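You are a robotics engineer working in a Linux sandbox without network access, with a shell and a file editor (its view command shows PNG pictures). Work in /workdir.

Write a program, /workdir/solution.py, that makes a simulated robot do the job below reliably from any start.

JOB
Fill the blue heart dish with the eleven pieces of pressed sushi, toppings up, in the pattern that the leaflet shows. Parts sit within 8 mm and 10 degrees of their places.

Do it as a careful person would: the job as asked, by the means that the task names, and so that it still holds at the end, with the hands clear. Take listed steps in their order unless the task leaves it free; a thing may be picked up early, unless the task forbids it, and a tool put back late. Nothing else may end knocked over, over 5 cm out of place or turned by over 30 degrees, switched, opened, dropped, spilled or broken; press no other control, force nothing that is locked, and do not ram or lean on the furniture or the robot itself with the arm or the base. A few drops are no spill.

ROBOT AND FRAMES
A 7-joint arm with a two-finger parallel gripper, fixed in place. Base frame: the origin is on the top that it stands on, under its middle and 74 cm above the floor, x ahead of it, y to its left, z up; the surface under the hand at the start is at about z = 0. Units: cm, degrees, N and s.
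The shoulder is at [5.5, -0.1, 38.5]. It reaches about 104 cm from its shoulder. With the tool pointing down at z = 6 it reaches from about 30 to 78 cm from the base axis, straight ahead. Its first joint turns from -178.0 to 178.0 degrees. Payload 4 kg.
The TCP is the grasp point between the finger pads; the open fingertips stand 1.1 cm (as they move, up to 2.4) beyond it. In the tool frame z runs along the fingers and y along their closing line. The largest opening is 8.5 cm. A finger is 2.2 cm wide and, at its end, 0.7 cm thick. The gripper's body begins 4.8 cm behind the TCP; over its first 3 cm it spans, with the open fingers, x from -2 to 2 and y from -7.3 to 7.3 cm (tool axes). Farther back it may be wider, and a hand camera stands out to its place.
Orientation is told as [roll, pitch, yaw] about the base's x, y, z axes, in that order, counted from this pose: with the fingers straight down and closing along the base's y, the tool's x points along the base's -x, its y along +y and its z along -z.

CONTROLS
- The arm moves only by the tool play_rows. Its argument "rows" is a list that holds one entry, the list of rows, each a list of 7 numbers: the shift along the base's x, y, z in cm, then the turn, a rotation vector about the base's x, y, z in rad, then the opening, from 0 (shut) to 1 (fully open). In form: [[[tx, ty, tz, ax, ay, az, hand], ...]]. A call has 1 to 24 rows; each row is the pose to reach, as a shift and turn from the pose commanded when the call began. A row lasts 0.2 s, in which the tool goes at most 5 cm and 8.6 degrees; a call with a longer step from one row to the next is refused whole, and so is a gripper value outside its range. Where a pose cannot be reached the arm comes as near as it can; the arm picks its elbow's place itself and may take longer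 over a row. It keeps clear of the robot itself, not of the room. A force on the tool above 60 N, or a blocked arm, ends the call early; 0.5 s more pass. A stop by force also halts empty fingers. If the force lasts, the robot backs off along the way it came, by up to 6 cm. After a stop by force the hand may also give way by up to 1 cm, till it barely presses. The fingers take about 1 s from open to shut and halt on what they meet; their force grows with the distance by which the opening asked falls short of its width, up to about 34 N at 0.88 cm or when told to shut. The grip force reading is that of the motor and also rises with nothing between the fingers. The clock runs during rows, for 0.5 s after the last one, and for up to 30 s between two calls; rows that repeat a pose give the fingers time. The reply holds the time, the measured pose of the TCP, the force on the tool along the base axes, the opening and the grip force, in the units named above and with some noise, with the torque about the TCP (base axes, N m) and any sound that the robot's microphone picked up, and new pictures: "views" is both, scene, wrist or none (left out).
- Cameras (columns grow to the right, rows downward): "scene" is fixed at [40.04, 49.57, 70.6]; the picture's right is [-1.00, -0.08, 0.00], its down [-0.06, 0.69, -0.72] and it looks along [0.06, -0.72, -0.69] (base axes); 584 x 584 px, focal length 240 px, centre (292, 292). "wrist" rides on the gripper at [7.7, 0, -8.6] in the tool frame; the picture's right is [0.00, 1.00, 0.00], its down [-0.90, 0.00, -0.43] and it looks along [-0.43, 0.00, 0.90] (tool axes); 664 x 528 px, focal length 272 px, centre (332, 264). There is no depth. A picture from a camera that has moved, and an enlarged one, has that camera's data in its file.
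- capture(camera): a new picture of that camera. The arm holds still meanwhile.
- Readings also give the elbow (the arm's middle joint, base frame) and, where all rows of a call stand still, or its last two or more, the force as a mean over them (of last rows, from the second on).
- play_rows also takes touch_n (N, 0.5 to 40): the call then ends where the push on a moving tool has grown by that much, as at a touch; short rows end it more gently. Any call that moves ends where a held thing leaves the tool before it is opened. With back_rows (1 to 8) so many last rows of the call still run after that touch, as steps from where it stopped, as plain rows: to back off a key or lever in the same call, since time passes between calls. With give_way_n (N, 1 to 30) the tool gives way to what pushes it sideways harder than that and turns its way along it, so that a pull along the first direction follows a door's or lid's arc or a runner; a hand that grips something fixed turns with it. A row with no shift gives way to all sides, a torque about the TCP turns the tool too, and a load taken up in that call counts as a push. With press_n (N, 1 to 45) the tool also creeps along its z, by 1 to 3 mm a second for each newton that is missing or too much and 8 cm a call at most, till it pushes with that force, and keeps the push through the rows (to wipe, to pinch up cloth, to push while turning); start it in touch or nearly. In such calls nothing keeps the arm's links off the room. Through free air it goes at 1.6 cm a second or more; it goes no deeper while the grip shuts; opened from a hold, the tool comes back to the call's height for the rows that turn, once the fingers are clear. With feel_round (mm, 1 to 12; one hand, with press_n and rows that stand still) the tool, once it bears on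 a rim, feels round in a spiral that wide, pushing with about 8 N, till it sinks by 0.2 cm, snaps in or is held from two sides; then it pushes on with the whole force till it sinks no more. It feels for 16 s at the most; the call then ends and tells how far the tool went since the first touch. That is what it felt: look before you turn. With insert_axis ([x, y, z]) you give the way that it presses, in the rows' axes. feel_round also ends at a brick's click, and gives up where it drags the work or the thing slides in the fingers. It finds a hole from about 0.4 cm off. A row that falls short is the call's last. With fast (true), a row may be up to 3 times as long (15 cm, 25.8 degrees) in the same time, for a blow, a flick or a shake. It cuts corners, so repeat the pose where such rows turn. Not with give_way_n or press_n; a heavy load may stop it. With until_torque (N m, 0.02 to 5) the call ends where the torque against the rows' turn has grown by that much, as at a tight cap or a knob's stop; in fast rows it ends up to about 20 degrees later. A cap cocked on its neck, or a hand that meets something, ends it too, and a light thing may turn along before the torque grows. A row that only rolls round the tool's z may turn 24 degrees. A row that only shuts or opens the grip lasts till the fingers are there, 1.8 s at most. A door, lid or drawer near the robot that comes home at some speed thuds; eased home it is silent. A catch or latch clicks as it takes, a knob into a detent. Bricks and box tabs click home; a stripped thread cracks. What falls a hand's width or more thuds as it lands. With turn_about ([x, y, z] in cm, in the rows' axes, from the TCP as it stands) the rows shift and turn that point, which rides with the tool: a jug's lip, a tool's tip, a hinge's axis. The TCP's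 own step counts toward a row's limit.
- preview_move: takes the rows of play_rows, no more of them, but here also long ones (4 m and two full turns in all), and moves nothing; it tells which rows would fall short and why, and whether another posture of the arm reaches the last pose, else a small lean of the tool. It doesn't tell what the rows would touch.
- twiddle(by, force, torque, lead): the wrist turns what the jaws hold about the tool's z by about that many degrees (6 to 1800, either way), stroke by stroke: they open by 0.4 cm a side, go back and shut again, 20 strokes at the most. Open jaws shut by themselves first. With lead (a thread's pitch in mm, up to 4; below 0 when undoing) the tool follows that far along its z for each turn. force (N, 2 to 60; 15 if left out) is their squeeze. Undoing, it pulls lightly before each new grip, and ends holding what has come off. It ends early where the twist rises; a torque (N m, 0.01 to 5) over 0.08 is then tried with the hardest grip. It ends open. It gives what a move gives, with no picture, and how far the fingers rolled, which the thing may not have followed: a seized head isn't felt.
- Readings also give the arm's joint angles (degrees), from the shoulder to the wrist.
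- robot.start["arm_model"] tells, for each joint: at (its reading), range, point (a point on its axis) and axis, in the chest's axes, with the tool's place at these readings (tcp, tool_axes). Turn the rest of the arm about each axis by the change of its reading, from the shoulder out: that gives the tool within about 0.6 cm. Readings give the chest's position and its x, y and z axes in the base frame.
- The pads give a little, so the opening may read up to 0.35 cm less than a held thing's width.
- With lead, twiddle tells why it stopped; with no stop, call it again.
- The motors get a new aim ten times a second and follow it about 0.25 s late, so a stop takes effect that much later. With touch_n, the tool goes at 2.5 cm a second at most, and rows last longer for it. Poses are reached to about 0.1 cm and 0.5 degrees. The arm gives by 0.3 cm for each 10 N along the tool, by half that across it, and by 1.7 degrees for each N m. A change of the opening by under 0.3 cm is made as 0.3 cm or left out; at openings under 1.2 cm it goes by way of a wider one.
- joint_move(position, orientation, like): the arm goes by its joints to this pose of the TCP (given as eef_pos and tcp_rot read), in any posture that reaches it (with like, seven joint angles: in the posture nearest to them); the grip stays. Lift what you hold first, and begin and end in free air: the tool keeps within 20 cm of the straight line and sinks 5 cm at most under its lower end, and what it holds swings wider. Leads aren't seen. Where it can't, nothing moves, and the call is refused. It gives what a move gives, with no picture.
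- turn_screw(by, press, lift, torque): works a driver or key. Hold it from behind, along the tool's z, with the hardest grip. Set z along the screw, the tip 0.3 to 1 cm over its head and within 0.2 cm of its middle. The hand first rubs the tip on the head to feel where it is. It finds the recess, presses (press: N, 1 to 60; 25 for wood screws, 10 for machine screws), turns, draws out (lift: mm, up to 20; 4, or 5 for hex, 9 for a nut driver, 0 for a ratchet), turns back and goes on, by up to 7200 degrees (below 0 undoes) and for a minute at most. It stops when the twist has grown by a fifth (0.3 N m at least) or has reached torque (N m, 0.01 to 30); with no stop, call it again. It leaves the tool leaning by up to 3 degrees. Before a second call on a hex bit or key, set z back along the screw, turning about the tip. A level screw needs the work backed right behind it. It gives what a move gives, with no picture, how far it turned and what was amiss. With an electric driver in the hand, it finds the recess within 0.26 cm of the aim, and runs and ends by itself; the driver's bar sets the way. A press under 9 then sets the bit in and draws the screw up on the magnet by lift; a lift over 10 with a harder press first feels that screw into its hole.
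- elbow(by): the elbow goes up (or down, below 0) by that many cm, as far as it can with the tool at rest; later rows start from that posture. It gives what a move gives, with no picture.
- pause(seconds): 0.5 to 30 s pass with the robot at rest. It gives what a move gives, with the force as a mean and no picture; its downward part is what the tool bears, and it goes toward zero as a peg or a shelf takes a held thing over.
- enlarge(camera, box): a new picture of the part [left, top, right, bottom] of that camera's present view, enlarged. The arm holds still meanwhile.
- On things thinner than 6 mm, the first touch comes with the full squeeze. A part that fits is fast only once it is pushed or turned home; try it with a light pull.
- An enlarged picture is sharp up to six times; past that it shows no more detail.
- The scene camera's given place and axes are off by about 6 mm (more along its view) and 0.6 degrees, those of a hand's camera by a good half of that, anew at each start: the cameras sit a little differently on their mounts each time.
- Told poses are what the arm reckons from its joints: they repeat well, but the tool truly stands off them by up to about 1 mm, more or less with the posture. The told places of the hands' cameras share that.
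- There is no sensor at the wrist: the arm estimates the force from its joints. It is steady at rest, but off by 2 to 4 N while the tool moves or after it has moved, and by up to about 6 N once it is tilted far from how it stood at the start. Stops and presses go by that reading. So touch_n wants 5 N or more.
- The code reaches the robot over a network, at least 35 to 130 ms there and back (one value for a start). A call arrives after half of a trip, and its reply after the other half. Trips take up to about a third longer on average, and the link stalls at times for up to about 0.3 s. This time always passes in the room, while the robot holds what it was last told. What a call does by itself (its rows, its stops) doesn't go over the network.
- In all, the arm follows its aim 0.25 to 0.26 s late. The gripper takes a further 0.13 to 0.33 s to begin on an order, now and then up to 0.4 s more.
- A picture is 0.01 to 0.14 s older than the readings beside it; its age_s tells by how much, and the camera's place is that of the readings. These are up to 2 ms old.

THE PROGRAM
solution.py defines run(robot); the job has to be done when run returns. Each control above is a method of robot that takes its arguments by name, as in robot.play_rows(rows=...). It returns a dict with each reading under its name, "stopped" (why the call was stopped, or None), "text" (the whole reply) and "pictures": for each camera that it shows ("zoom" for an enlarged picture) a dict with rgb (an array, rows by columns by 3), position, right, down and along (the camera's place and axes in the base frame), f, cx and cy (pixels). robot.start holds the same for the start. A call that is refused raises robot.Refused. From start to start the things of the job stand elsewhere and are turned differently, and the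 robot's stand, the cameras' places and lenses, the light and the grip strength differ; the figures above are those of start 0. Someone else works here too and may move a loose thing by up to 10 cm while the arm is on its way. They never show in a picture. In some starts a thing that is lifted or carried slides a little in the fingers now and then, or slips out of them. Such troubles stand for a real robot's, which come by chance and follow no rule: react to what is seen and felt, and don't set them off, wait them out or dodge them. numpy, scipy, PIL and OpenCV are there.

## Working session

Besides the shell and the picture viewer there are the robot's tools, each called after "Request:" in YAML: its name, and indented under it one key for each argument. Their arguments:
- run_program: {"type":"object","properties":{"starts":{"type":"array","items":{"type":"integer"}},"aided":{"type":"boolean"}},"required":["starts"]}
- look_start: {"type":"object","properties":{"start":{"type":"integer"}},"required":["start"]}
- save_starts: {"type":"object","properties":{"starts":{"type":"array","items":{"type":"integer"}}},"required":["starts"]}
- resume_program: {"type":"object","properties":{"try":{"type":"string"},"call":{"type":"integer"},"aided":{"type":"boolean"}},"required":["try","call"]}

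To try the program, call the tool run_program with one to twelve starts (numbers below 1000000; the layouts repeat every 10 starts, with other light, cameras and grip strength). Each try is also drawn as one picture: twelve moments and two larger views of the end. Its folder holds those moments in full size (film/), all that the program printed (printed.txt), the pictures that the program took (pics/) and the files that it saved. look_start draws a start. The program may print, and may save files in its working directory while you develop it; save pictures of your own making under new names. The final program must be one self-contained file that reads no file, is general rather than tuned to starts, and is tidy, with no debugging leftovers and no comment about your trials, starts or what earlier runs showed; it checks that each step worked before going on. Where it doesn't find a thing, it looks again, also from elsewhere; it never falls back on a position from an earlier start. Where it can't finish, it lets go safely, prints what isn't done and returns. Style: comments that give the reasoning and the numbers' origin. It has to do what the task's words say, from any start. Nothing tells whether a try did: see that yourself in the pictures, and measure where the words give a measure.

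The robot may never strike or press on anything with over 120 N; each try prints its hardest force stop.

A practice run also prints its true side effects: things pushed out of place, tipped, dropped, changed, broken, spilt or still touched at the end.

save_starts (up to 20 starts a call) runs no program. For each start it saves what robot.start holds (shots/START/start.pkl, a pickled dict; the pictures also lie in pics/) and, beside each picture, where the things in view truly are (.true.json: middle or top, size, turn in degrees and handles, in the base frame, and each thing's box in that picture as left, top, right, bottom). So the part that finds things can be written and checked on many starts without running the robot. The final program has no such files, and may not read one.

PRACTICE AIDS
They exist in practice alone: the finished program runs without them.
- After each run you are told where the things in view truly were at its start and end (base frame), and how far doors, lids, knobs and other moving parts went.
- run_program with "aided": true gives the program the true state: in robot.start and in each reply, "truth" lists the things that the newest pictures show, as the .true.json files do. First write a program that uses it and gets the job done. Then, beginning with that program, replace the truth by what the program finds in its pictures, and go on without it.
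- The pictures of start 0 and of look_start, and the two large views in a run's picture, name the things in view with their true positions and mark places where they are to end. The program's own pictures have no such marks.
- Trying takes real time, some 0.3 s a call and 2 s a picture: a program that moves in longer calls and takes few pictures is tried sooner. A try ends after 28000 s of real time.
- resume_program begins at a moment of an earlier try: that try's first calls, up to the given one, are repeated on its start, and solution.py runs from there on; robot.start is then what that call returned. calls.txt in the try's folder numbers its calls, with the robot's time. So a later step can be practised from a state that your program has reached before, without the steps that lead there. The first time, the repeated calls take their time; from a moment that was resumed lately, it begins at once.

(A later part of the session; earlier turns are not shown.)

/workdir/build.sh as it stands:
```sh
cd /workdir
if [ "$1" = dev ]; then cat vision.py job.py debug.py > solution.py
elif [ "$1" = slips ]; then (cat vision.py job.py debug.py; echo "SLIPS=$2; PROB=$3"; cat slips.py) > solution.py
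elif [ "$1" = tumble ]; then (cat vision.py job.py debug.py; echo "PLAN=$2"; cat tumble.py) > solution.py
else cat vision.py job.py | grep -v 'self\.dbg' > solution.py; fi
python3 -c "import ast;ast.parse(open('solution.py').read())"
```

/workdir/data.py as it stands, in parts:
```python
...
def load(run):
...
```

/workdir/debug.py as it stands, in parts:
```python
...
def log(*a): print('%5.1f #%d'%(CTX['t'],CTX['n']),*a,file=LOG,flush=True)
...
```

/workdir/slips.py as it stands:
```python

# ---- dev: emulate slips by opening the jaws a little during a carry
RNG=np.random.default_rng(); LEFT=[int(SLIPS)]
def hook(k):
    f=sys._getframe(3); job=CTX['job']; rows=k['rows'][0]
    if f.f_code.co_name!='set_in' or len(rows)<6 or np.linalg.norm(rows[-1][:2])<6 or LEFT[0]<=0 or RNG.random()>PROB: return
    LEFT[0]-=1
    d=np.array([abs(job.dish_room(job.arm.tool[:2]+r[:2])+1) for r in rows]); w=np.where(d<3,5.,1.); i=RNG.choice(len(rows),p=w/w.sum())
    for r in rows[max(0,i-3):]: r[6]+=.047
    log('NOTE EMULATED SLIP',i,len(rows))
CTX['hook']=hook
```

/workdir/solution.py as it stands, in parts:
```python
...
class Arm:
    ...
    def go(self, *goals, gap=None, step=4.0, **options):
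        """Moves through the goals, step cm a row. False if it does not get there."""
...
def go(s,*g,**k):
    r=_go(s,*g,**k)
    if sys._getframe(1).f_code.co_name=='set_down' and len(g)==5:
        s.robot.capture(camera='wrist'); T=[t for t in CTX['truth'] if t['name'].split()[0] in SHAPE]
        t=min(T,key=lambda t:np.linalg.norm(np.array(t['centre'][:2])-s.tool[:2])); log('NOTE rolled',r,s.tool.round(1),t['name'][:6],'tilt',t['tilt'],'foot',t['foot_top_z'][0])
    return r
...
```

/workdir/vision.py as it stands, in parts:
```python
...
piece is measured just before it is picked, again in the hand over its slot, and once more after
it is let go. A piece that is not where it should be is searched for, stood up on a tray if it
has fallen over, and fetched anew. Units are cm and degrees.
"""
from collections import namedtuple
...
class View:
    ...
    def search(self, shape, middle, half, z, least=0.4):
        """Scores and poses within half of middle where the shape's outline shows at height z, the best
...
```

```bash
cd /workdir && for s in 152 155 158 159; do echo == $s; awk '/TUMBLE cucumber/{f=1} f{print; n++} n>9{exit}' runs/046_start$s/log.txt | cut -c1-190; done; echo; grep -h -A3 "gap 6\.[123]" runs/0[34]*/log.txt | grep -E "pick|STOP|rolled" | cut -c1-170 | head -50
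```

```text
== 152
259.2 #174 NOTE TUMBLE cucumber 90
284.2 #191 NOTE relay pick True [   9.37  -23.87    2.71 -141.77   30.      0.  ] gap 6.30 -> 6.34 1.0 N
290.1 #193 NOTE set_down [  57.56    3.62    3.13 -145.64   30.      0.  ]
296.6 #197 NOTE rolled True [  58.8    4.4    3.5 -145.6  -45.     0. ] cucumb tilt 0 foot 0.4
305.6 #205 relay NOTE done cucumber True
309.7 #207   elbow [ -38.   34.  -42.  130. -134.  -31.   25.] -> [ -26.   30.  -26.  130. -150.  -25.   41.]
319.4 #208   joint_move [ -26.   30.  -26.  130. -150.  -25.   41.] -> [  -6.   27.    2.  130.   -2.   23. -105.]
337.7 #221   elbow [-16.  38. -47.  81.  28.  74.  70.] -> [ -4.  32. -24.  82.  14.  69.  82.]
337.7 #222 NOTE locate [64.07 -6.07  2.7 ] merit -0.13 tilt 90 radish [65.1, 11.9, 1.6] err [ -2.81 -19.23   2.39] tilt 0
362.5 #234 NOTE locate [ 15.44 -18.63   2.7 ] merit 0.61 tilt 90 cucumb [15.9, -21.0, 1.9] err [-0.   -0.06  0.11] tilt 90
== 155
275.6 #179 NOTE TUMBLE cucumber 90
292.5 #184   elbow [-78.  48.  40. 123. -49.  56.  16.] -> [-90.  43.  21. 122. -38.  46.   4.]
299.1 #189 NOTE relay pick True [   9.38  -24.37    2.75 -139.29   25.      0.  ] gap 6.30 -> 6.36 0.8 N
313.8 #193   elbow [ 77.  61.  59. 127.  71. -31.  55.] -> [ 56.  47.  25. 127.  -1.  -9. 134.]
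313.8 #193 NOTE set_down [ 49.12  19.76   3.18 174.3   25.     0.  ]
319.9 #197 NOTE rolled True [ 50.6  19.6   3.3 174.3 -55.    0. ] egg su tilt 0 foot 0.4
328.5 #205 relay NOTE done cucumber True
349.4 #221 NOTE locate [ 49.35 -14.36   2.7 ] merit -0.26 tilt 90 tuna s [42.2, -10.0, 2.0] err [ 7.85 -7.03  2.24] tilt 0
372.6 #231 NOTE locate [43.42  9.37  2.7 ] merit -0.22 tilt 31 cucumb [51.2, 11.1, 1.6] err [0.13 0.15 1.45] tilt 0
398.1 #239   elbow [ -2.  26. 113. 127. -26.  66.  42.] -> [ 39.   4. 134. 127.  -4.  56.  10.]
== 158
255.6 #176 NOTE TUMBLE cucumber 90
277.0 #185 NOTE relay pick True [   8.62  -24.99    2.78 -140.54   25.      0.  ] gap 6.30 -> 6.37 0.1 N
291.4 #189   elbow [ 72.  55.  48. 129.  62. -21.  66.] -> [ 52.  46.  18. 128. -28. -11. 161.]
291.4 #189 NOTE set_down [ 48.15  19.48   3.18 174.48  25.     0.  ]
297.4 #193 NOTE rolled True [ 49.6  19.3   3.3 174.5 -55.    0. ] egg su tilt 0 foot 0.4
307.1 #201 relay NOTE done cucumber True
333.3 #219 NOTE locate [  7.07 -27.84   2.7 ] merit 0.91 tilt 2 cucumb [6.4, -26.7, 1.6] err [-0.16  0.01  0.03] tilt 0
333.3 #219 hunt NOTE cucumber [  6.27 -26.67   2.82 -50.97   0.     0.  ] tilt 0 ['0.83']
354.4 #228 spot cucumber d [-0.01  0.   -0.05] q0.94 err [-0.14  0.04  0.08 -0.41] tilt 0
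354.4 #228 close_in 4 [  6.26 -26.66   2.78 -51.41] [  0.45   0.     0.     1.6  180.  ]
== 159
235.9 #165 NOTE TUMBLE cucumber 90
260.7 #178 NOTE relay pick True [   8.    -24.27    2.68 -140.23   30.      0.  ] gap 6.30 -> 6.38 0.3 N
275.7 #182   elbow [ 84.  67.  64. 131.  60. -35.  58.] -> [ 55.  48.  18. 130. -30. -19. 160.]
275.7 #182 NOTE set_down [ 49.41  19.76   3.13 174.1   30.     0.  ]
281.7 #186 NOTE rolled True [ 50.9  19.6   3.4 174.1 -50.    0. ] egg su tilt 0 foot 0.4
290.1 #194 relay NOTE done cucumber True
315.9 #212 NOTE locate [  4.6  -25.37   2.7 ] merit 0.93 tilt 2 cucumb [5.2, -26.7, 1.6] err [ 0.18  0.01 -0.11] tilt 0
315.9 #212 hunt NOTE cucumber [  5.39 -26.68   2.66 130.21   0.     0.  ] tilt 0 ['0.80']
338.1 #221 spot cucumber d [0.04 0.01 0.03] q0.91 err [0.13 0.05 0.09 0.27] tilt 0
338.1 #221 close_in 4 [  5.33 -26.65   2.79 130.27] [  0.44 180.     0.     1.6  180.  ]

695.7 #421 NOTE relay pick True [ 24.12 -25.99   2.55 -18.25 -10.     0.  ] gap 6.20 -> 6.24 0.5 N
780.2 #469 NOTE relay pick True [  23.39  -25.73    2.63 -199.01    5.      0.  ] gap 6.20 -> 6.24 1.1 N
788.2 #473   STOP stopped in row 4: the force on the tool changed by as much as was aske [25.66, -28.63, 4.34] 6.21 0.0
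864.7 #516 NOTE relay pick True [ 22.25 -25.45   2.6  -17.85   5.     0.  ] gap 6.20 -> 6.24 0.8 N
871.4 #520   STOP stopped in row 4: the force on the tool changed by as much as was aske [25.43, -27.36, 4.28] 6.24 0.6
954.3 #567 NOTE relay pick True [ 21.96 -25.67   2.49 -14.99   5.     0.  ] gap 6.15 -> 6.16 0.8 N
543.8 #330 NOTE relay pick True [  9.44 -34.31   2.48 -98.73   0.     0.  ] gap 6.20 -> 6.24 0.9 N
325.6 #213 NOTE relay pick True [  21.68  -26.9     3.93 -164.99    5.    -20.6 ] gap 6.20 -> 6.24 0.8 N
384.9 #244 NOTE relay pick True [  21.19  -27.38    4.32 -163.99   15.    -25.54] gap 6.20 -> 6.24 0.4 N
3739.6 #2045 NOTE relay pick True [ 18.39 -28.32   3.72  15.39   0.     5.59] gap 6.20 -> 6.19 0.6 N
725.3 #252 NOTE relay pick True [ 18.48 -30.24   2.96  12.2  -25.    -2.85] gap 6.15 -> 6.19 0.7 N
850.3 #317 NOTE relay pick True [  18.77  -29.19    2.98 -147.01   25.     -1.83] gap 6.20 -> 6.27 0.5 N
921.6 #349 NOTE relay pick True [  18.74  -29.12    2.82 -145.65   10.     -2.5 ] gap 6.20 -> 6.24 0.3 N
997.2 #381 NOTE relay pick True [ 18.28 -29.45   2.94  36.36 -25.     2.39] gap 6.20 -> 6.24 0.8 N
1315.5 #549 NOTE relay pick True [  20.8   -32.58    2.91 -144.55   30.      1.84] gap 6.20 -> 6.24 0.4 N
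1366.0 #577 NOTE relay pick True [ 20.87 -32.53   2.82  32.62 -15.     2.46] gap 6.20 -> 6.24 0.2 N
1437.3 #621 NOTE relay pick True [  20.36  -32.9     2.97 -144.28   20.      1.68] gap 6.15 -> 6.16 0.9 N
1551.8 #676 NOTE relay pick True [  21.78  -34.56    2.83 -109.14  -30.      1.95] gap 6.20 -> 6.41 5.3 N
1617.7 #709 NOTE relay pick True [ 21.38 -34.55   3.19 -96.64 -20.     5.43] gap 6.20 -> 6.24 0.9 N
1702.0 #746 NOTE relay pick True [ 21.22 -34.81   3.05  81.19  15.    -4.12] gap 6.20 -> 6.24 1.2 N
1806.4 #798 NOTE relay pick True [ 22.01 -37.35   3.19  88.32  15.    -4.95] gap 6.20 -> 6.24 0.6 N
462.8 #112 NOTE relay pick True [  21.14  -26.39    4.77 -189.16  -10.    -33.86] gap 6.20 -> 6.24 0.3 N
575.2 #165 NOTE relay pick True [  22.12  -24.49    4.55 -176.66    0.    -32.34] gap 6.20 -> 6.24 0.4 N
639.4 #196 NOTE relay pick True [  22.18  -24.      4.49 -183.11    5.    -29.9 ] gap 6.20 -> 6.24 0.8 N
706.1 #227 NOTE relay pick True [  21.93  -23.89    4.47 -190.53   10.    -27.67] gap 6.20 -> 6.19 0.8 N
776.2 #258 NOTE relay pick True [ 22.92 -23.52   2.87 -27.99  20.    -0.32] gap 6.20 -> 6.19 0.6 N
439.3 #248 NOTE relay pick True [ 15.46 -18.26   2.84 -74.88  30.     0.  ] gap 6.15 -> 6.03 0.9 N
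448.0 #251   STOP stopped in row 5: the held thing left the tool; the commanded pose is  [55.4, 7.98, 10.09] 5.99 1.1
720.6 #393 NOTE relay pick True [ 57.23   6.22   2.69 131.54  20.     0.  ] gap 6.15 -> 5.96 13.1 N
721.2 #394   STOP stopped in row 1: the held thing left the tool; the commanded pose is  [57.3, 6.27, 3.32] 6.25 0.0
1147.0 #614 NOTE relay pick True [  16.62  -26.33    2.83 -136.04   30.      0.  ] gap 6.15 -> 6.14 0.3 N
154.2 #72 NOTE relay pick True [  15.76  -25.41    2.89 -134.31   30.      0.  ] gap 6.15 -> 6.08 2.7 N
162.0 #75   STOP stopped in row 3: the held thing left the tool; the commanded pose is  [52.29, 6.41, 9.39] 5.99 0.4
690.3 #368 NOTE relay pick True [  12.64  -22.41    2.72 -136.18   30.      0.  ] gap 6.15 -> 6.16 0.5 N
805.5 #421 NOTE relay pick True [ 20.48 -17.58   3.28 -85.58  15.     8.17] gap 6.15 -> 6.16 0.8 N
865.8 #449 NOTE relay pick True [  13.92  -23.66    2.61 -130.57    5.      0.  ] gap 6.15 -> 6.16 0.6 N
 75.6 #37 NOTE relay pick True [56.8   4.77  2.71 99.   25.    0.  ] gap 6.15 -> 5.57 10.9 N
 76.2 #38   STOP stopped in row 1: the held thing left the tool; the commanded pose is  [56.89, 4.84, 3.34] 6.19 0.6
153.1 #99 NOTE relay pick True [  11.43  -21.98    2.75 -129.71   30.      0.  ] gap 6.15 -> 6.16 0.9 N
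230.5 #156 NOTE relay pick True [ 52.94  22.76   2.63   3.   -45.     0.  ] gap 6.15 -> 6.16 0.6 N
304.3 #216 NOTE relay pick True [ 53.67  20.71   3.09 -92.62 -40.     0.  ] gap 6.15 -> 5.91 13.0 N
304.9 #217   STOP stopped in row 1: the held thing left the tool; the commanded pose is  [53.58, 20.69, 3.76] 6.19 0.6
284.2 #191 NOTE relay pick True [   9.37  -23.87    2.71 -141.77   30.      0.  ] gap 6.30 -> 6.34 1.0 N
296.6 #197 NOTE rolled True [  58.8    4.4    3.5 -145.6  -45.     0. ] cucumb tilt 0 foot 0.4
395.4 #242 NOTE relay pick True [ 16.25 -20.83   2.91  33.2   25.     0.13] gap 6.30 -> 6.34 0.8 N
405.3 #246   STOP stopped in row 4: the force on the tool changed by as much as was aske [62.42, 7.97, 4.66] 6.27 0.1
299.1 #189 NOTE relay pick True [   9.38  -24.37    2.75 -139.29   25.      0.  ] gap 6.30 -> 6.36 0.8 N
319.9 #197 NOTE rolled True [ 50.6  19.6   3.3 174.3 -55.    0. ] egg su tilt 0 foot 0.4
277.0 #185 NOTE relay pick True [   8.62  -24.99    2.78 -140.54   25.      0.  ] gap 6.30 -> 6.37 0.1 N
297.4 #193 NOTE rolled True [ 49.6  19.3   3.3 174.5 -55.    0. ] egg su tilt 0 foot 0.4
```

```bash
cd /workdir && python3 - <<'E'
import glob,re,json,numpy as np,collections
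D=collections.defaultdict(list)
for f in glob.glob('runs/0[34]*/log.txt'):
    for l in open(f):
        m=re.search(r'pick True .* gap ([\d.]+) -> ([\d.]+) ([\d.]+) N',l)
        if m: D[m.group(1)].append((float(m.group(2)),float(m.group(3))))
for k in sorted(D): v=np.array(D[k]); print(k,len(v),'gap',np.percentile(v[:,0],[25,50,75]).round(3),'F',np.percentile(v[:,1],[25,50,75,90]).round(2))
T=json.load(open(glob.glob('shots/0/pics/*scene.true.json')[0]))
T=T if isinstance(T,list) else T.get('things',T)
for t in T:
    if 'sushi' in t['name']: print(t['name'],t.get('size'))
E
sed -n 186,200p runs/046_start155/calls.txt
```

```text
2.20 10 gap [2.252 2.26  2.268] F [0.82 1.   1.1  1.3 ]
2.80 4 gap [2.795 2.825 2.852] F [1.78 2.15 2.58 2.71]
2.95 5 gap [2.99 3.   3.  ] F [1.  1.  1.4 1.7]
3.00 167 gap [3.03 3.04 3.08] F [0.6  0.9  1.15 1.4 ]
4.10 1 gap [4.12 4.12 4.12] F [0.3 0.3 0.3 0.3]
4.15 3 gap [4.17  4.17  4.185] F [0.5  0.6  0.75 0.84]
4.20 7 gap [4.18 4.25 4.27] F [0.75 1.7  2.55 7.16]
4.25 3 gap [4.23 4.23 4.23] F [0.15 0.3  0.5  0.62]
4.30 3 gap [4.3   4.36  4.365] F [1.4  1.5  1.55 1.58]
4.35 10 gap [4.36 4.37 4.4 ] F [0.6  0.75 0.88 0.95]
4.40 150 gap [4.43 4.44 4.45] F [0.5 0.7 1.  1.4]
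4.50 1 gap [3.84 3.84 3.84] F [7.3 7.3 7.3 7.3]
4.55 3 gap [4.56 4.56 4.56] F [0.6  0.7  0.75 0.78]
4.60 27 gap [4.65 4.65 4.68] F [0.85 1.1  1.4  5.5 ]
6.15 14 gap [6.042 6.16  6.16 ] F [ 0.62  0.85  2.25 12.37]
6.20 21 gap [6.24 6.24 6.24] F [0.4 0.6 0.8 1.1]
6.30 5 gap [6.34 6.36 6.37] F [0.3  0.8  0.8  0.92]
salmon sushi fan [4.7, 4.7, 2.3]
salmon sushi fan [4.7, 4.7, 2.3]
tuna sushi fan [4.7, 4.7, 2.3]
tuna sushi fan [4.7, 4.7, 2.3]
cucumber sushi bar [6.4, 3.1, 2.3]
cucumber sushi bar [6.4, 3.1, 2.3]
radish sushi square [3.1, 3.1, 2.3]
radish sushi square [3.1, 3.1, 2.3]
egg sushi square [3.1, 3.1, 2.3]
egg sushi square [3.1, 3.1, 2.3]
nori sushi square [3.1, 3.1, 2.3]
brown sushi tray [23.0, 28.0, 1.3]
sushi heart leaflet [42.0, 19.3, 26.5]
186 295.8 s play_rows
187 297.0 s play_rows
188 298.1 s pause
189 299.1 s pause
190 300.1 s play_rows
191 305.5 s play_rows
192 310.0 s play_rows
193 313.8 s elbow
194 315.2 s play_rows
195 316.6 s play_rows
196 319.9 s play_rows
197 319.9 s capture
198 321.3 s play_rows
199 322.1 s play_rows
200 322.9 s play_rows
```

```bash
cd /workdir; ls runs | head -20
```

```text
002_start0
003_start1
004_start1
005_start1
006_start1
007_start0
007_start2
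007_start3
007_start4
007_start5
007_start6
007_start7
007_start8
007_start9
008_start4
009_start4
010_start4
011_start4
012_start0
012_start3
```

```bash
cd /workdir && python3 - <<'E'
s=open('vision.py').read()
a='''it is let go. A piece that is not where it should be is searched for, stood up on a tray if it
has fallen over, and fetched anew. Units are cm and degrees.
'''
b='''it is let go. A piece that is not where it should be is searched for, pushed into the open if it
is hemmed in, stood up on a tray if it has fallen over, and fetched anew. Units are cm and degrees.
'''
assert a in s
open('vision.py','w').write(s.replace(a,b))
E
bash build.sh && awk 'length>120{print FILENAME": "FNR": "length}' solution.py; python3 -m pyflakes solution.py 2>&1 | head; python3 - <<'E'
import ast,re,collections
src=open('/workdir/solution.py').read(); t=ast.parse(src)
names=set()
for n in ast.walk(t):
    if isinstance(n,(ast.FunctionDef,ast.ClassDef)): names.add(n.name)
    if isinstance(n,ast.alias): names.add(n.asname or n.name)
    if isinstance(n,ast.Name) and isinstance(n.ctx,ast.Store): names.add(n.id)
    if isinstance(n,ast.Attribute) and isinstance(n.ctx,ast.Store): names.add(n.attr)
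    if isinstance(n,ast.arg): names.add(n.arg)
print([n for n in names if len(re.findall(r'\b'+n+r'\b',src))<2])
for f in ast.walk(t):
    if isinstance(f,ast.FunctionDef):
        st={n.id for n in ast.walk(f) if isinstance(n,ast.Name) and isinstance(n.ctx,ast.Store)}|{a.arg for a in f.args.args}
        ld={n.id for n in ast.walk(f) if isinstance(n,ast.Name) and isinstance(n.ctx,ast.Load)}
        u=st-ld-{'_','self'}
        if u: print(f.name,u)
E
grep -n -i -E "open\(|print|truth|dbg|trial|run [0-9]" solution.py; wc solution.py
```

```text
python3.13: No module named pyflakes
['run']
106:    """How far points lie inside a piece's footprint; below 0 outside of it."""
364:    """The leaflet's plane (a normal towards the robot, and its offset) from print that two views share, or None."""
930:        at a piece's height, which those printed on the upright leaflet never do."""
1421:        print("Stopped:", reason)
1426:    print("Not in place: " + ", ".join(missing) if missing else "All eleven pieces are in place.")
 1426 10463 79653 solution.py
```

Request:
run_program:
  starts: [200,201,202,203,204,205,206,207,208,209]

```text
start 200: the program ran to its end; ended at 1643 s after 904 calls; force stops 0; side effects: none; picture: runs/047_start200/film.png
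truly, at the start (base frame, cm): heart dish middle [31.1, -9.9, 1.1], turned -120.0 degrees; salmon sushi fan middle [51.5, -3.2, 1.6], turned -125.0 degrees; salmon sushi fan middle [7.8, -23.4, 1.6], turned -58.0 degrees; tuna sushi fan middle [10.5, -42.2, 1.6], turned -138.0 degrees; tuna sushi fan middle [47.8, 15.4, 1.6], turned -40.0 degrees; cucumber sushi bar middle [46.0, 3.5, 1.6], turned -131.0 degrees; cucumber sushi bar middle [1.1, -31.6, 1.6], turned -52.0 degrees; radish sushi square middle [58.8, 4.4, 1.6], turned -127.0 degrees; radish sushi square middle [18.2, -35.2, 1.6], turned -144.0 degrees; egg sushi square middle [40.1, 8.4, 1.6], turned -145.0 degrees; egg sushi square middle [12.5, -29.7, 1.6], turned -126.0 degrees; nori sushi square middle [53.5, 10.2, 1.6], turned -132.0 degrees; steel sushi tray middle [49.4, 6.4, 0.7], turned -135.0 degrees; napkin middle [61.3, 24.3, 2.3], its own corners [[60.8, 22.6, 0.1], [68.9, 19.0, 0.2], [58.5, 29.8, 5.3], [57.8, 34.1, 0.1]], 15% lying open; sushi heart leaflet middle [47.1, -32.4, 13.3], turned -136.0 degrees
truly, at the end (base frame, cm): heart dish middle [31.0, -9.9, 1.1], turned -120.0 degrees; salmon sushi fan middle [30.1, -17.4, 2.0], turned -165.0 degrees; salmon sushi fan middle [37.0, -5.2, 2.0], turned 16.0 degrees; tuna sushi fan middle [38.4, -10.0, 2.0], turned -75.0 degrees; tuna sushi fan middle [34.9, -16.0, 2.0], turned -74.0 degrees; cucumber sushi bar middle [31.3, -5.9, 2.0], turned -165.0 degrees; cucumber sushi bar middle [27.7, -12.1, 2.0], turned -74.0 degrees; radish sushi square middle [49.3, 10.0, 1.6], turned 15.0 degrees; radish sushi square middle [26.5, -7.2, 2.0], turned -76.0 degrees; egg sushi square middle [31.3, -12.7, 2.0], turned -163.0 degrees; egg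 sushi square middle [33.5, -8.8, 2.0], turned -75.0 degrees; nori sushi square middle [30.5, -9.6, 2.0], turned -165.0 degrees; steel sushi tray middle [49.4, 6.4, 0.7], turned -135.0 degrees; sushi heart leaflet middle [47.1, -32.4, 13.3], turned -136.0 degrees; brown sushi tray middle [9.0, -32.6, 0.7], turned -138.0 degrees; napkin middle [61.3, 24.3, 2.3], its own corners [[60.8, 22.6, 0.1], [68.9, 19.0, 0.2], [58.5, 29.8, 5.3], [57.8, 34.1, 0.1]], 15% lying open
Not in place: radish

start 201: the program ran to its end; ended at 332 s after 282 calls; force stops 0; side effects: none; picture: runs/047_start201/film.png
truly, at the start (base frame, cm): heart dish middle [34.6, 1.5, 1.1], turned -138.0 degrees; salmon sushi fan middle [57.3, 5.2, 1.6], turned -126.0 degrees; salmon sushi fan middle [13.6, -16.1, 1.6], turned -49.0 degrees; tuna sushi fan middle [19.0, -34.3, 1.6], turned -129.0 degrees; tuna sushi fan middle [53.8, 23.8, 1.6], turned -41.0 degrees; cucumber sushi bar middle [51.9, 11.9, 1.6], turned -132.0 degrees; cucumber sushi bar middle [8.1, -25.2, 1.6], turned -43.0 degrees; radish sushi square middle [64.6, 12.7, 1.6], turned -128.0 degrees; radish sushi square middle [25.6, -26.3, 1.6], turned -135.0 degrees; egg sushi square middle [46.0, 16.9, 1.6], turned -146.0 degrees; egg sushi square middle [19.2, -21.7, 1.6], turned -117.0 degrees; nori sushi square middle [59.4, 18.5, 1.6], turned -133.0 degrees; sushi heart leaflet middle [57.8, -20.7, 13.3], turned -135.0 degrees
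truly, at the end (base frame, cm): heart dish middle [34.6, 1.5, 1.1], turned -138.0 degrees; salmon sushi fan middle [31.5, -5.4, 2.0], turned 178.0 degrees; salmon sushi fan middle [41.8, 4.2, 2.0], turned -3.0 degrees; tuna sushi fan middle [41.6, -0.9, 2.0], turned -93.0 degrees; tuna sushi fan middle [36.5, -5.6, 2.0], turned -93.0 degrees; cucumber sushi bar middle [30.8, 0.5, 2.0], turned -93.0 degrees; cucumber sushi bar middle [36.0, 5.3, 2.0], turned -3.0 degrees; radish sushi square middle [31.0, 5.5, 2.0], turned 179.0 degrees; radish sushi square middle [37.2, -1.5, 2.0], turned -91.0 degrees; egg sushi square middle [37.6, 1.8, 2.0], turned 179.0 degrees; egg sushi square middle [34.0, -1.3, 2.0], turned -92.0 degrees; nori sushi square middle [34.3, 2.0, 2.0], turned 179.0 degrees; steel sushi tray middle [55.3, 14.8, 0.7], turned -136.0 degrees; brown sushi tray middle [16.1, -25.0, 0.7], turned -129.0 degrees; sushi heart leaflet middle [57.8, -20.7, 13.3], turned -135.0 degrees
All eleven pieces are in place.

start 202: the program ran to its end; ended at 326 s after 280 calls; force stops 0; side effects: none; picture: runs/047_start202/film.png
truly, at the start (base frame, cm): heart dish middle [33.8, -6.7, 1.1], turned -128.0 degrees; salmon sushi fan middle [58.1, 4.0, 1.6], turned -123.0 degrees; salmon sushi fan middle [16.6, -15.1, 1.6], turned -57.0 degrees; tuna sushi fan middle [19.4, -34.0, 1.6], turned -137.0 degrees; tuna sushi fan middle [53.7, 22.4, 1.6], turned -38.0 degrees; cucumber sushi bar middle [52.4, 10.4, 1.6], turned -129.0 degrees; cucumber sushi bar middle [9.9, -23.4, 1.6], turned -51.0 degrees; radish sushi square middle [65.1, 11.9, 1.6], turned -125.0 degrees; radish sushi square middle [27.0, -26.9, 1.6], turned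 -143.0 degrees; egg sushi square middle [46.3, 15.1, 1.6], turned -143.0 degrees; egg sushi square middle [21.3, -21.5, 1.6], turned -125.0 degrees; nori sushi square middle [59.5, 17.4, 1.6], turned -130.0 degrees; sushi heart leaflet middle [57.6, -21.4, 13.3], turned -134.0 degrees; steel sushi tray middle [55.7, 13.5, 0.7], turned -133.0 degrees
truly, at the end (base frame, cm): heart dish middle [33.8, -6.7, 1.1], turned -128.0 degrees; salmon sushi fan middle [31.7, -14.0, 2.0], turned -173.0 degrees; salmon sushi fan middle [40.4, -2.9, 2.0], turned 7.0 degrees; tuna sushi fan middle [41.0, -7.8, 2.0], turned -83.0 degrees; tuna sushi fan middle [36.8, -13.4, 2.0], turned -83.0 degrees; cucumber sushi bar middle [34.6, -2.8, 2.0], turned -173.0 degrees; cucumber sushi bar middle [30.3, -8.4, 2.0], turned -83.0 degrees; radish sushi square middle [29.6, -3.3, 2.0], turned -173.0 degrees; radish sushi square middle [37.0, -9.2, 2.0], turned -82.0 degrees; egg sushi square middle [33.6, -9.6, 2.0], turned -173.0 degrees; egg sushi square middle [36.6, -5.9, 2.0], turned -82.0 degrees; nori sushi square middle [33.4, -6.3, 2.0], turned -173.0 degrees; brown sushi tray middle [17.8, -24.3, 0.7], turned -137.0 degrees; sushi heart leaflet middle [57.6, -21.4, 13.3], turned -134.0 degrees; steel sushi tray middle [55.7, 13.5, 0.7], turned -133.0 degrees
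All eleven pieces are in place.

start 203: the program ran to its end; ended at 336 s after 295 calls; force stops 0; side effects: none; picture: runs/047_start203/film.png
truly, at the start (base frame, cm): heart dish middle [34.4, -5.0, 1.1], turned -141.0 degrees; salmon sushi fan middle [55.7, 4.5, 1.6], turned -130.0 degrees; salmon sushi fan middle [14.3, -16.1, 1.6], turned -54.0 degrees; tuna sushi fan middle [18.2, -34.7, 1.6], turned -134.0 degrees; tuna sushi fan middle [53.7, 23.3, 1.6], turned -45.0 degrees; cucumber sushi bar middle [50.8, 11.6, 1.6], turned -136.0 degrees; cucumber sushi bar middle [8.1, -24.7, 1.6], turned -48.0 degrees; radish sushi square middle [63.6, 11.5, 1.6], turned -132.0 degrees; radish sushi square middle [25.4, -27.3, 1.6], turned -140.0 degrees; egg sushi square middle [45.4, 17.0, 1.6], turned -150.0 degrees; egg sushi square middle [19.4, -22.1, 1.6], turned -122.0 degrees; nori sushi square middle [58.8, 17.7, 1.6], turned -137.0 degrees; sushi heart leaflet middle [58.6, -20.4, 13.3], turned -136.0 degrees; steel sushi tray middle [54.5, 14.3, 0.7], turned -140.0 degrees
truly, at the end (base frame, cm): heart dish middle [34.4, -5.0, 1.1], turned -141.0 degrees; salmon sushi fan middle [30.7, -11.6, 2.0], turned 175.0 degrees; salmon sushi fan middle [41.5, -2.6, 2.0], turned -5.0 degrees; tuna sushi fan middle [41.2, -7.7, 2.0], turned -96.0 degrees; tuna sushi fan middle [35.7, -12.2, 2.0], turned -96.0 degrees; cucumber sushi bar middle [35.9, -1.3, 2.0], turned 174.0 degrees; cucumber sushi bar middle [30.5, -5.8, 2.0], turned -96.0 degrees; radish sushi square middle [37.0, -8.1, 2.0], turned 174.0 degrees; radish sushi square middle [30.9, -0.8, 2.0], turned -98.0 degrees; egg sushi square middle [33.7, -7.7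, 2.0], turned 174.0 degrees; egg sushi square middle [37.2, -4.7, 2.0], turned -96.0 degrees; nori sushi square middle [34.0, -4.4, 2.0], turned 173.0 degrees; brown sushi tray middle [16.1, -25.2, 0.7], turned -134.0 degrees; sushi heart leaflet middle [58.6, -20.4, 13.3], turned -136.0 degrees; steel sushi tray middle [54.5, 14.3, 0.7], turned -140.0 degrees
All eleven pieces are in place.

start 204: the program ran to its end; ended at 344 s after 294 calls; force stops 0; side effects: none; picture: runs/047_start204/film.png
truly, at the start (base frame, cm): heart dish middle [37.5, -6.1, 1.1], turned -112.0 degrees; salmon sushi fan middle [56.5, 4.5, 1.6], turned -127.0 degrees; salmon sushi fan middle [16.7, -14.4, 1.6], turned -52.0 degrees; tuna sushi fan middle [21.1, -33.0, 1.6], turned -132.0 degrees; tuna sushi fan middle [53.6, 23.1, 1.6], turned -42.0 degrees; cucumber sushi bar middle [51.3, 11.3, 1.6], turned -133.0 degrees; cucumber sushi bar middle [10.8, -23.3, 1.6], turned -46.0 degrees; radish sushi square middle [64.1, 11.8, 1.6], turned -129.0 degrees; radish sushi square middle [28.2, -25.3, 1.6], turned -138.0 degrees; egg sushi square middle [45.6, 16.5, 1.6], turned -147.0 degrees; egg sushi square middle [22.0, -20.3, 1.6], turned -120.0 degrees; nori sushi square middle [59.0, 17.7, 1.6], turned -134.0 degrees; sushi heart leaflet middle [55.1, -22.5, 13.3], turned -135.0 degrees; brown sushi tray middle [18.7, -23.5, 0.7], turned -132.0 degrees
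truly, at the end (base frame, cm): heart dish middle [37.5, -6.1, 1.1], turned -112.0 degrees; salmon sushi fan middle [37.7, -13.7, 2.0], turned -157.0 degrees; salmon sushi fan middle [42.7, -0.5, 2.0], turned 25.0 degrees; tuna sushi fan middle [42.1, -11.8, 2.0], turned -67.0 degrees; tuna sushi fan middle [44.8, -5.2, 2.0], turned -67.0 degrees; cucumber sushi bar middle [37.2, -2.2, 2.0], turned -157.0 degrees; cucumber sushi bar middle [34.5, -8.8, 2.0], turned -67.0 degrees; radish sushi square middle [32.6, -4.1, 2.0], turned -158.0 degrees; radish sushi square middle [41.4, -7.6, 2.0], turned -67.0 degrees; egg sushi square middle [40.0, -4.5, 2.0], turned -157.0 degrees; egg sushi square middle [38.2, -9.0, 2.0], turned -65.0 degrees; nori sushi square middle [37.1, -5.9, 2.0], turned -157.0 degrees; sushi heart leaflet middle [55.1, -22.5, 13.3], turned -135.0 degrees; brown sushi tray middle [18.7, -23.5, 0.7], turned -132.0 degrees; steel sushi tray middle [54.8, 14.1, 0.7], turned -137.0 degrees
All eleven pieces are in place.

start 205: the program ran to its end; ended at 586 s after 414 calls; force stops 0; side effects: none; picture: runs/047_start205/film.png
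truly, at the start (base frame, cm): heart dish middle [35.1, -8.5, 1.1], turned -131.0 degrees; salmon sushi fan middle [56.3, 4.2, 1.6], turned -128.0 degrees; salmon sushi fan middle [16.2, -15.7, 1.6], turned -55.0 degrees; tuna sushi fan middle [19.6, -34.4, 1.6], turned -135.0 degrees; tuna sushi fan middle [53.6, 22.9, 1.6], turned -43.0 degrees; cucumber sushi bar middle [51.2, 11.1, 1.6], turned -134.0 degrees; cucumber sushi bar middle [9.8, -24.2, 1.6], turned -49.0 degrees; radish sushi square middle [64.0, 11.4, 1.6], turned -130.0 degrees; radish sushi square middle [27.0, -27.1, 1.6], turned -141.0 degrees; egg sushi square middle [45.5, 16.4, 1.6], turned -148.0 degrees; egg sushi square middle [21.1, -21.9, 1.6], turned -123.0 degrees; nori sushi square middle [59.0, 17.4, 1.6], turned -135.0 degrees; brown sushi tray middle [17.7, -24.8, 0.7], turned -135.0 degrees
truly, at the end (base frame, cm): heart dish middle [35.1, -8.5, 1.1], turned -131.0 degrees; salmon sushi fan middle [32.7, -15.8, 2.0], turned -176.0 degrees; salmon sushi fan middle [41.7, -5.0, 2.0], turned 4.0 degrees; tuna sushi fan middle [42.3, -10.0, 2.0], turned -86.0 degrees; tuna sushi fan middle [37.7, -15.2, 2.0], turned -83.0 degrees; cucumber sushi bar middle [36.0, -4.6, 2.0], turned -176.0 degrees; cucumber sushi bar middle [31.4, -10.1, 2.0], turned -85.0 degrees; radish sushi square middle [31.0, -5.0, 2.0], turned -174.0 degrees; radish sushi square middle [38.2, -11.1, 2.0], turned -85.0 degrees; egg sushi square middle [37.8, -7.8, 2.0], turned -176.0 degrees; egg sushi square middle [34.8, -11.4, 2.0], turned -87.0 degrees; nori sushi square middle [34.6, -8.1, 2.0], turned -177.0 degrees; brown sushi tray middle [17.7, -24.8, 0.7], turned -135.0 degrees; sushi heart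 leaflet middle [55.1, -22.5, 13.3], turned -135.0 degrees; steel sushi tray middle [54.8, 13.9, 0.7], turned -138.0 degrees
All eleven pieces are in place.

start 206: the program ran to its end; ended at 312 s after 282 calls; force stops 0; side effects: none; picture: runs/047_start206/film.png
truly, at the start (base frame, cm): heart dish middle [32.7, -5.1, 1.1], turned -131.0 degrees; salmon sushi fan middle [57.1, 4.4, 1.6], turned -127.0 degrees; salmon sushi fan middle [15.0, -16.1, 1.6], turned -56.0 degrees; tuna sushi fan middle [18.1, -34.8, 1.6], turned -136.0 degrees; tuna sushi fan middle [54.1, 23.0, 1.6], turned -42.0 degrees; cucumber sushi bar middle [51.9, 11.2, 1.6], turned -133.0 degrees; cucumber sushi bar middle [8.4, -24.4, 1.6], turned -50.0 degrees; radish sushi square middle [64.6, 11.7, 1.6], turned -129.0 degrees; radish sushi square middle [25.6, -27.7, 1.6], turned -142.0 degrees; egg sushi square middle [46.1, 16.3, 1.6], turned -147.0 degrees; egg sushi square middle [19.8, -22.3, 1.6], turned -124.0 degrees; nori sushi square middle [59.5, 17.6, 1.6], turned -134.0 degrees; steel sushi tray middle [55.4, 14.0, 0.7], turned -137.0 degrees; napkin middle [68.4, 31.4, 2.3], its own corners [[67.9, 29.7, 0.1], [76.0, 26.1, 0.2], [65.5, 36.9, 5.3], [64.8, 41.2, 0.1]], 15% lying open
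truly, at the end (base frame, cm): heart dish middle [32.7, -5.1, 1.1], turned -131.0 degrees; salmon sushi fan middle [30.2, -12.3, 2.0], turned -176.0 degrees; salmon sushi fan middle [39.5, -1.7, 2.0], turned 4.0 degrees; tuna sushi fan middle [39.8, -6.7, 2.0], turned -86.0 degrees; tuna sushi fan middle [35.3, -12.0, 2.0], turned -86.0 degrees; cucumber sushi bar middle [33.7, -1.2, 2.0], turned -176.0 degrees; cucumber sushi bar middle [29.0, -6.7, 2.0], turned -87.0 degrees; radish sushi square middle [35.6, -7.8, 2.0], turned -177.0 degrees; radish sushi square middle [28.7, -1.6, 2.0], turned -86.0 degrees; egg sushi square middle [32.3, -8.0, 2.0], turned -175.0 degrees; egg sushi square middle [35.4, -4.4, 2.0], turned -87.0 degrees; nori sushi square middle [32.2, -4.7, 2.0], turned -177.0 degrees; brown sushi tray middle [16.3, -25.2, 0.7], turned -136.0 degrees; sushi heart leaflet middle [56.7, -21.2, 13.3], turned -136.0 degrees; steel sushi tray middle [55.4, 14.0, 0.7], turned -137.0 degrees
All eleven pieces are in place.

start 207: the program ran to its end; ended at 346 s after 289 calls; force stops 0; side effects: none; picture: runs/047_start207/film.png
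truly, at the start (base frame, cm): heart dish middle [35.9, -4.5, 1.1], turned -135.0 degrees; salmon sushi fan middle [56.0, 5.1, 1.6], turned -131.0 degrees; salmon sushi fan middle [13.0, -16.6, 1.6], turned -48.0 degrees; tuna sushi fan middle [18.8, -34.7, 1.6], turned -128.0 degrees; tuna sushi fan middle [54.2, 23.9, 1.6], turned -46.0 degrees; cucumber sushi bar middle [51.2, 12.2, 1.6], turned -137.0 degrees; cucumber sushi bar middle [7.8, -25.9, 1.6], turned -42.0 degrees; radish sushi square middle [63.9, 11.9, 1.6], turned -133.0 degrees; radish sushi square middle [25.2, -26.6, 1.6], turned -134.0 degrees; egg sushi square middle [45.8, 17.7, 1.6], turned -151.0 degrees; egg sushi square middle [18.7, -22.1, 1.6], turned -116.0 degrees; nori sushi square middle [59.2, 18.1, 1.6], turned -138.0 degrees; sushi heart leaflet middle [55.5, -23.1, 13.3], turned -134.0 degrees; steel sushi tray middle [54.9, 14.8, 0.7], turned -141.0 degrees
truly, at the end (base frame, cm): heart dish middle [35.9, -4.5, 1.1], turned -135.0 degrees; salmon sushi fan middle [33.0, -11.6, 2.0], turned -178.0 degrees; salmon sushi fan middle [42.8, -1.4, 2.0], turned 0.0 degrees; tuna sushi fan middle [42.9, -6.5, 2.0], turned -90.0 degrees; tuna sushi fan middle [38.0, -11.5, 2.0], turned -90.0 degrees; cucumber sushi bar middle [32.2, -5.8, 2.0], turned 91.0 degrees; cucumber sushi bar middle [37.0, -0.7, 2.0], turned 0.0 degrees; radish sushi square middle [38.7, -7.4, 2.0], turned 180.0 degrees; radish sushi square middle [32.0, -0.6, 2.0], turned -89.0 degrees; egg sushi square middle [35.4, -7.3, 2.0], turned 180.0 degrees; egg sushi square middle [38.7, -4.0, 2.0], turned -91.0 degrees; nori sushi square middle [35.5, -4.0, 2.0], turned 179.0 degrees; sushi heart leaflet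 middle [55.5, -23.1, 13.3], turned -134.0 degrees; brown sushi tray middle [15.7, -25.5, 0.7], turned -128.0 degrees; steel sushi tray middle [54.9, 14.8, 0.7], turned -141.0 degrees
All eleven pieces are in place.

start 208: the program ran to its end; ended at 338 s after 283 calls; force stops 0; side effects: none; picture: runs/047_start208/film.png
truly, at the start (base frame, cm): heart dish middle [35.8, -5.2, 1.1], turned -163.0 degrees; salmon sushi fan middle [55.9, 4.1, 1.6], turned -127.0 degrees; salmon sushi fan middle [15.7, -16.3, 1.6], turned -57.0 degrees; tuna sushi fan middle [18.7, -35.1, 1.6], turned -137.0 degrees; tuna sushi fan middle [52.8, 22.7, 1.6], turned -42.0 degrees; cucumber sushi bar middle [50.6, 10.9, 1.6], turned -133.0 degrees; cucumber sushi bar middle [9.1, -24.7, 1.6], turned -51.0 degrees; radish sushi square middle [63.4, 11.4, 1.6], turned -129.0 degrees; radish sushi square middle [26.3, -28.0, 1.6], turned -143.0 degrees; egg sushi square middle [44.9, 16.0, 1.6], turned -147.0 degrees; egg sushi square middle [20.5, -22.6, 1.6], turned -125.0 degrees; nori sushi square middle [58.3, 17.3, 1.6], turned -134.0 degrees; sushi heart leaflet middle [59.0, -21.7, 13.3], turned -135.0 degrees; steel sushi tray middle [54.1, 13.7, 0.7], turned -137.0 degrees
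truly, at the end (base frame, cm): heart dish middle [35.8, -5.2, 1.1], turned -163.0 degrees; salmon sushi fan middle [29.9, -10.1, 2.0], turned 153.0 degrees; salmon sushi fan middle [43.3, -5.8, 2.0], turned -28.0 degrees; tuna sushi fan middle [41.1, -10.3, 2.0], turned -117.0 degrees; tuna sushi fan middle [34.4, -12.2, 2.0], turned -116.0 degrees; cucumber sushi bar middle [31.8, -4.6, 2.0], turned -118.0 degrees; cucumber sushi bar middle [38.7, -2.4, 2.0], turned -28.0 degrees; radish sushi square middle [34.4, -0.1, 2.0], turned 153.0 degrees; radish sushi square middle [37.1, -9.0, 2.0], turned -117.0 degrees; egg sushi square middle [34.1, -7.4, 2.0], turned 154.0 degrees; egg sushi square middle [38.6, -6.1, 2.0], turned -118.0 degrees; nori sushi square middle [35.7, -4.6, 2.0], turned 151.0 degrees; brown sushi tray middle [17.0, -25.5, 0.7], turned -137.0 degrees; sushi heart leaflet middle [59.0, -21.7, 13.3], turned -135.0 degrees; steel sushi tray middle [54.1, 13.7, 0.7], turned -137.0 degrees
All eleven pieces are in place.

start 209: the program ran to its end; ended at 308 s after 283 calls; force stops 0; side effects: none; picture: runs/047_start209/film.png
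truly, at the start (base frame, cm): heart dish middle [37.2, -5.1, 1.1], turned -130.0 degrees; salmon sushi fan middle [56.3, 4.3, 1.6], turned -130.0 degrees; salmon sushi fan middle [14.8, -15.5, 1.6], turned -56.0 degrees; tuna sushi fan middle [18.0, -34.2, 1.6], turned -136.0 degrees; tuna sushi fan middle [54.2, 23.1, 1.6], turned -45.0 degrees; cucumber sushi bar middle [51.4, 11.3, 1.6], turned -136.0 degrees; cucumber sushi bar middle [8.3, -23.9, 1.6], turned -50.0 degrees; radish sushi square middle [64.2, 11.3, 1.6], turned -132.0 degrees; radish sushi square middle [25.5, -27.1, 1.6], turned -142.0 degrees; egg sushi square middle [45.9, 16.8, 1.6], turned -150.0 degrees; egg sushi square middle [19.7, -21.7, 1.6], turned -124.0 degrees; nori sushi square middle [59.4, 17.4, 1.6], turned -137.0 degrees; sushi heart leaflet middle [55.6, -23.5, 13.3], turned -136.0 degrees; brown sushi tray middle [16.2, -24.6, 0.7], turned -136.0 degrees
truly, at the end (base frame, cm): heart dish middle [37.2, -5.1, 1.1], turned -130.0 degrees; salmon sushi fan middle [35.0, -12.3, 2.0], turned -174.0 degrees; salmon sushi fan middle [43.9, -1.5, 2.0], turned 5.0 degrees; tuna sushi fan middle [39.9, -11.9, 2.0], turned -85.0 degrees; tuna sushi fan middle [44.5, -6.4, 2.0], turned -84.0 degrees; cucumber sushi bar middle [38.1, -1.2, 2.0], turned -175.0 degrees; cucumber sushi bar middle [33.6, -6.6, 2.0], turned -85.0 degrees; radish sushi square middle [40.4, -7.7, 2.0], turned -175.0 degrees; radish sushi square middle [33.1, -1.7, 2.0], turned -86.0 degrees; egg sushi square middle [37.0, -8.0, 2.0], turned -175.0 degrees; egg sushi square middle [40.1, -4.4, 2.0], turned -85.0 degrees; nori sushi square middle [36.8, -4.7, 2.0], turned -174.0 degrees; sushi heart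 leaflet middle [55.6, -23.5, 13.3], turned -136.0 degrees; brown sushi tray middle [16.2, -24.6, 0.7], turned -136.0 degrees; steel sushi tray middle [55.0, 14.0, 0.7], turned -140.0 degrees
All eleven pieces are in place.
```

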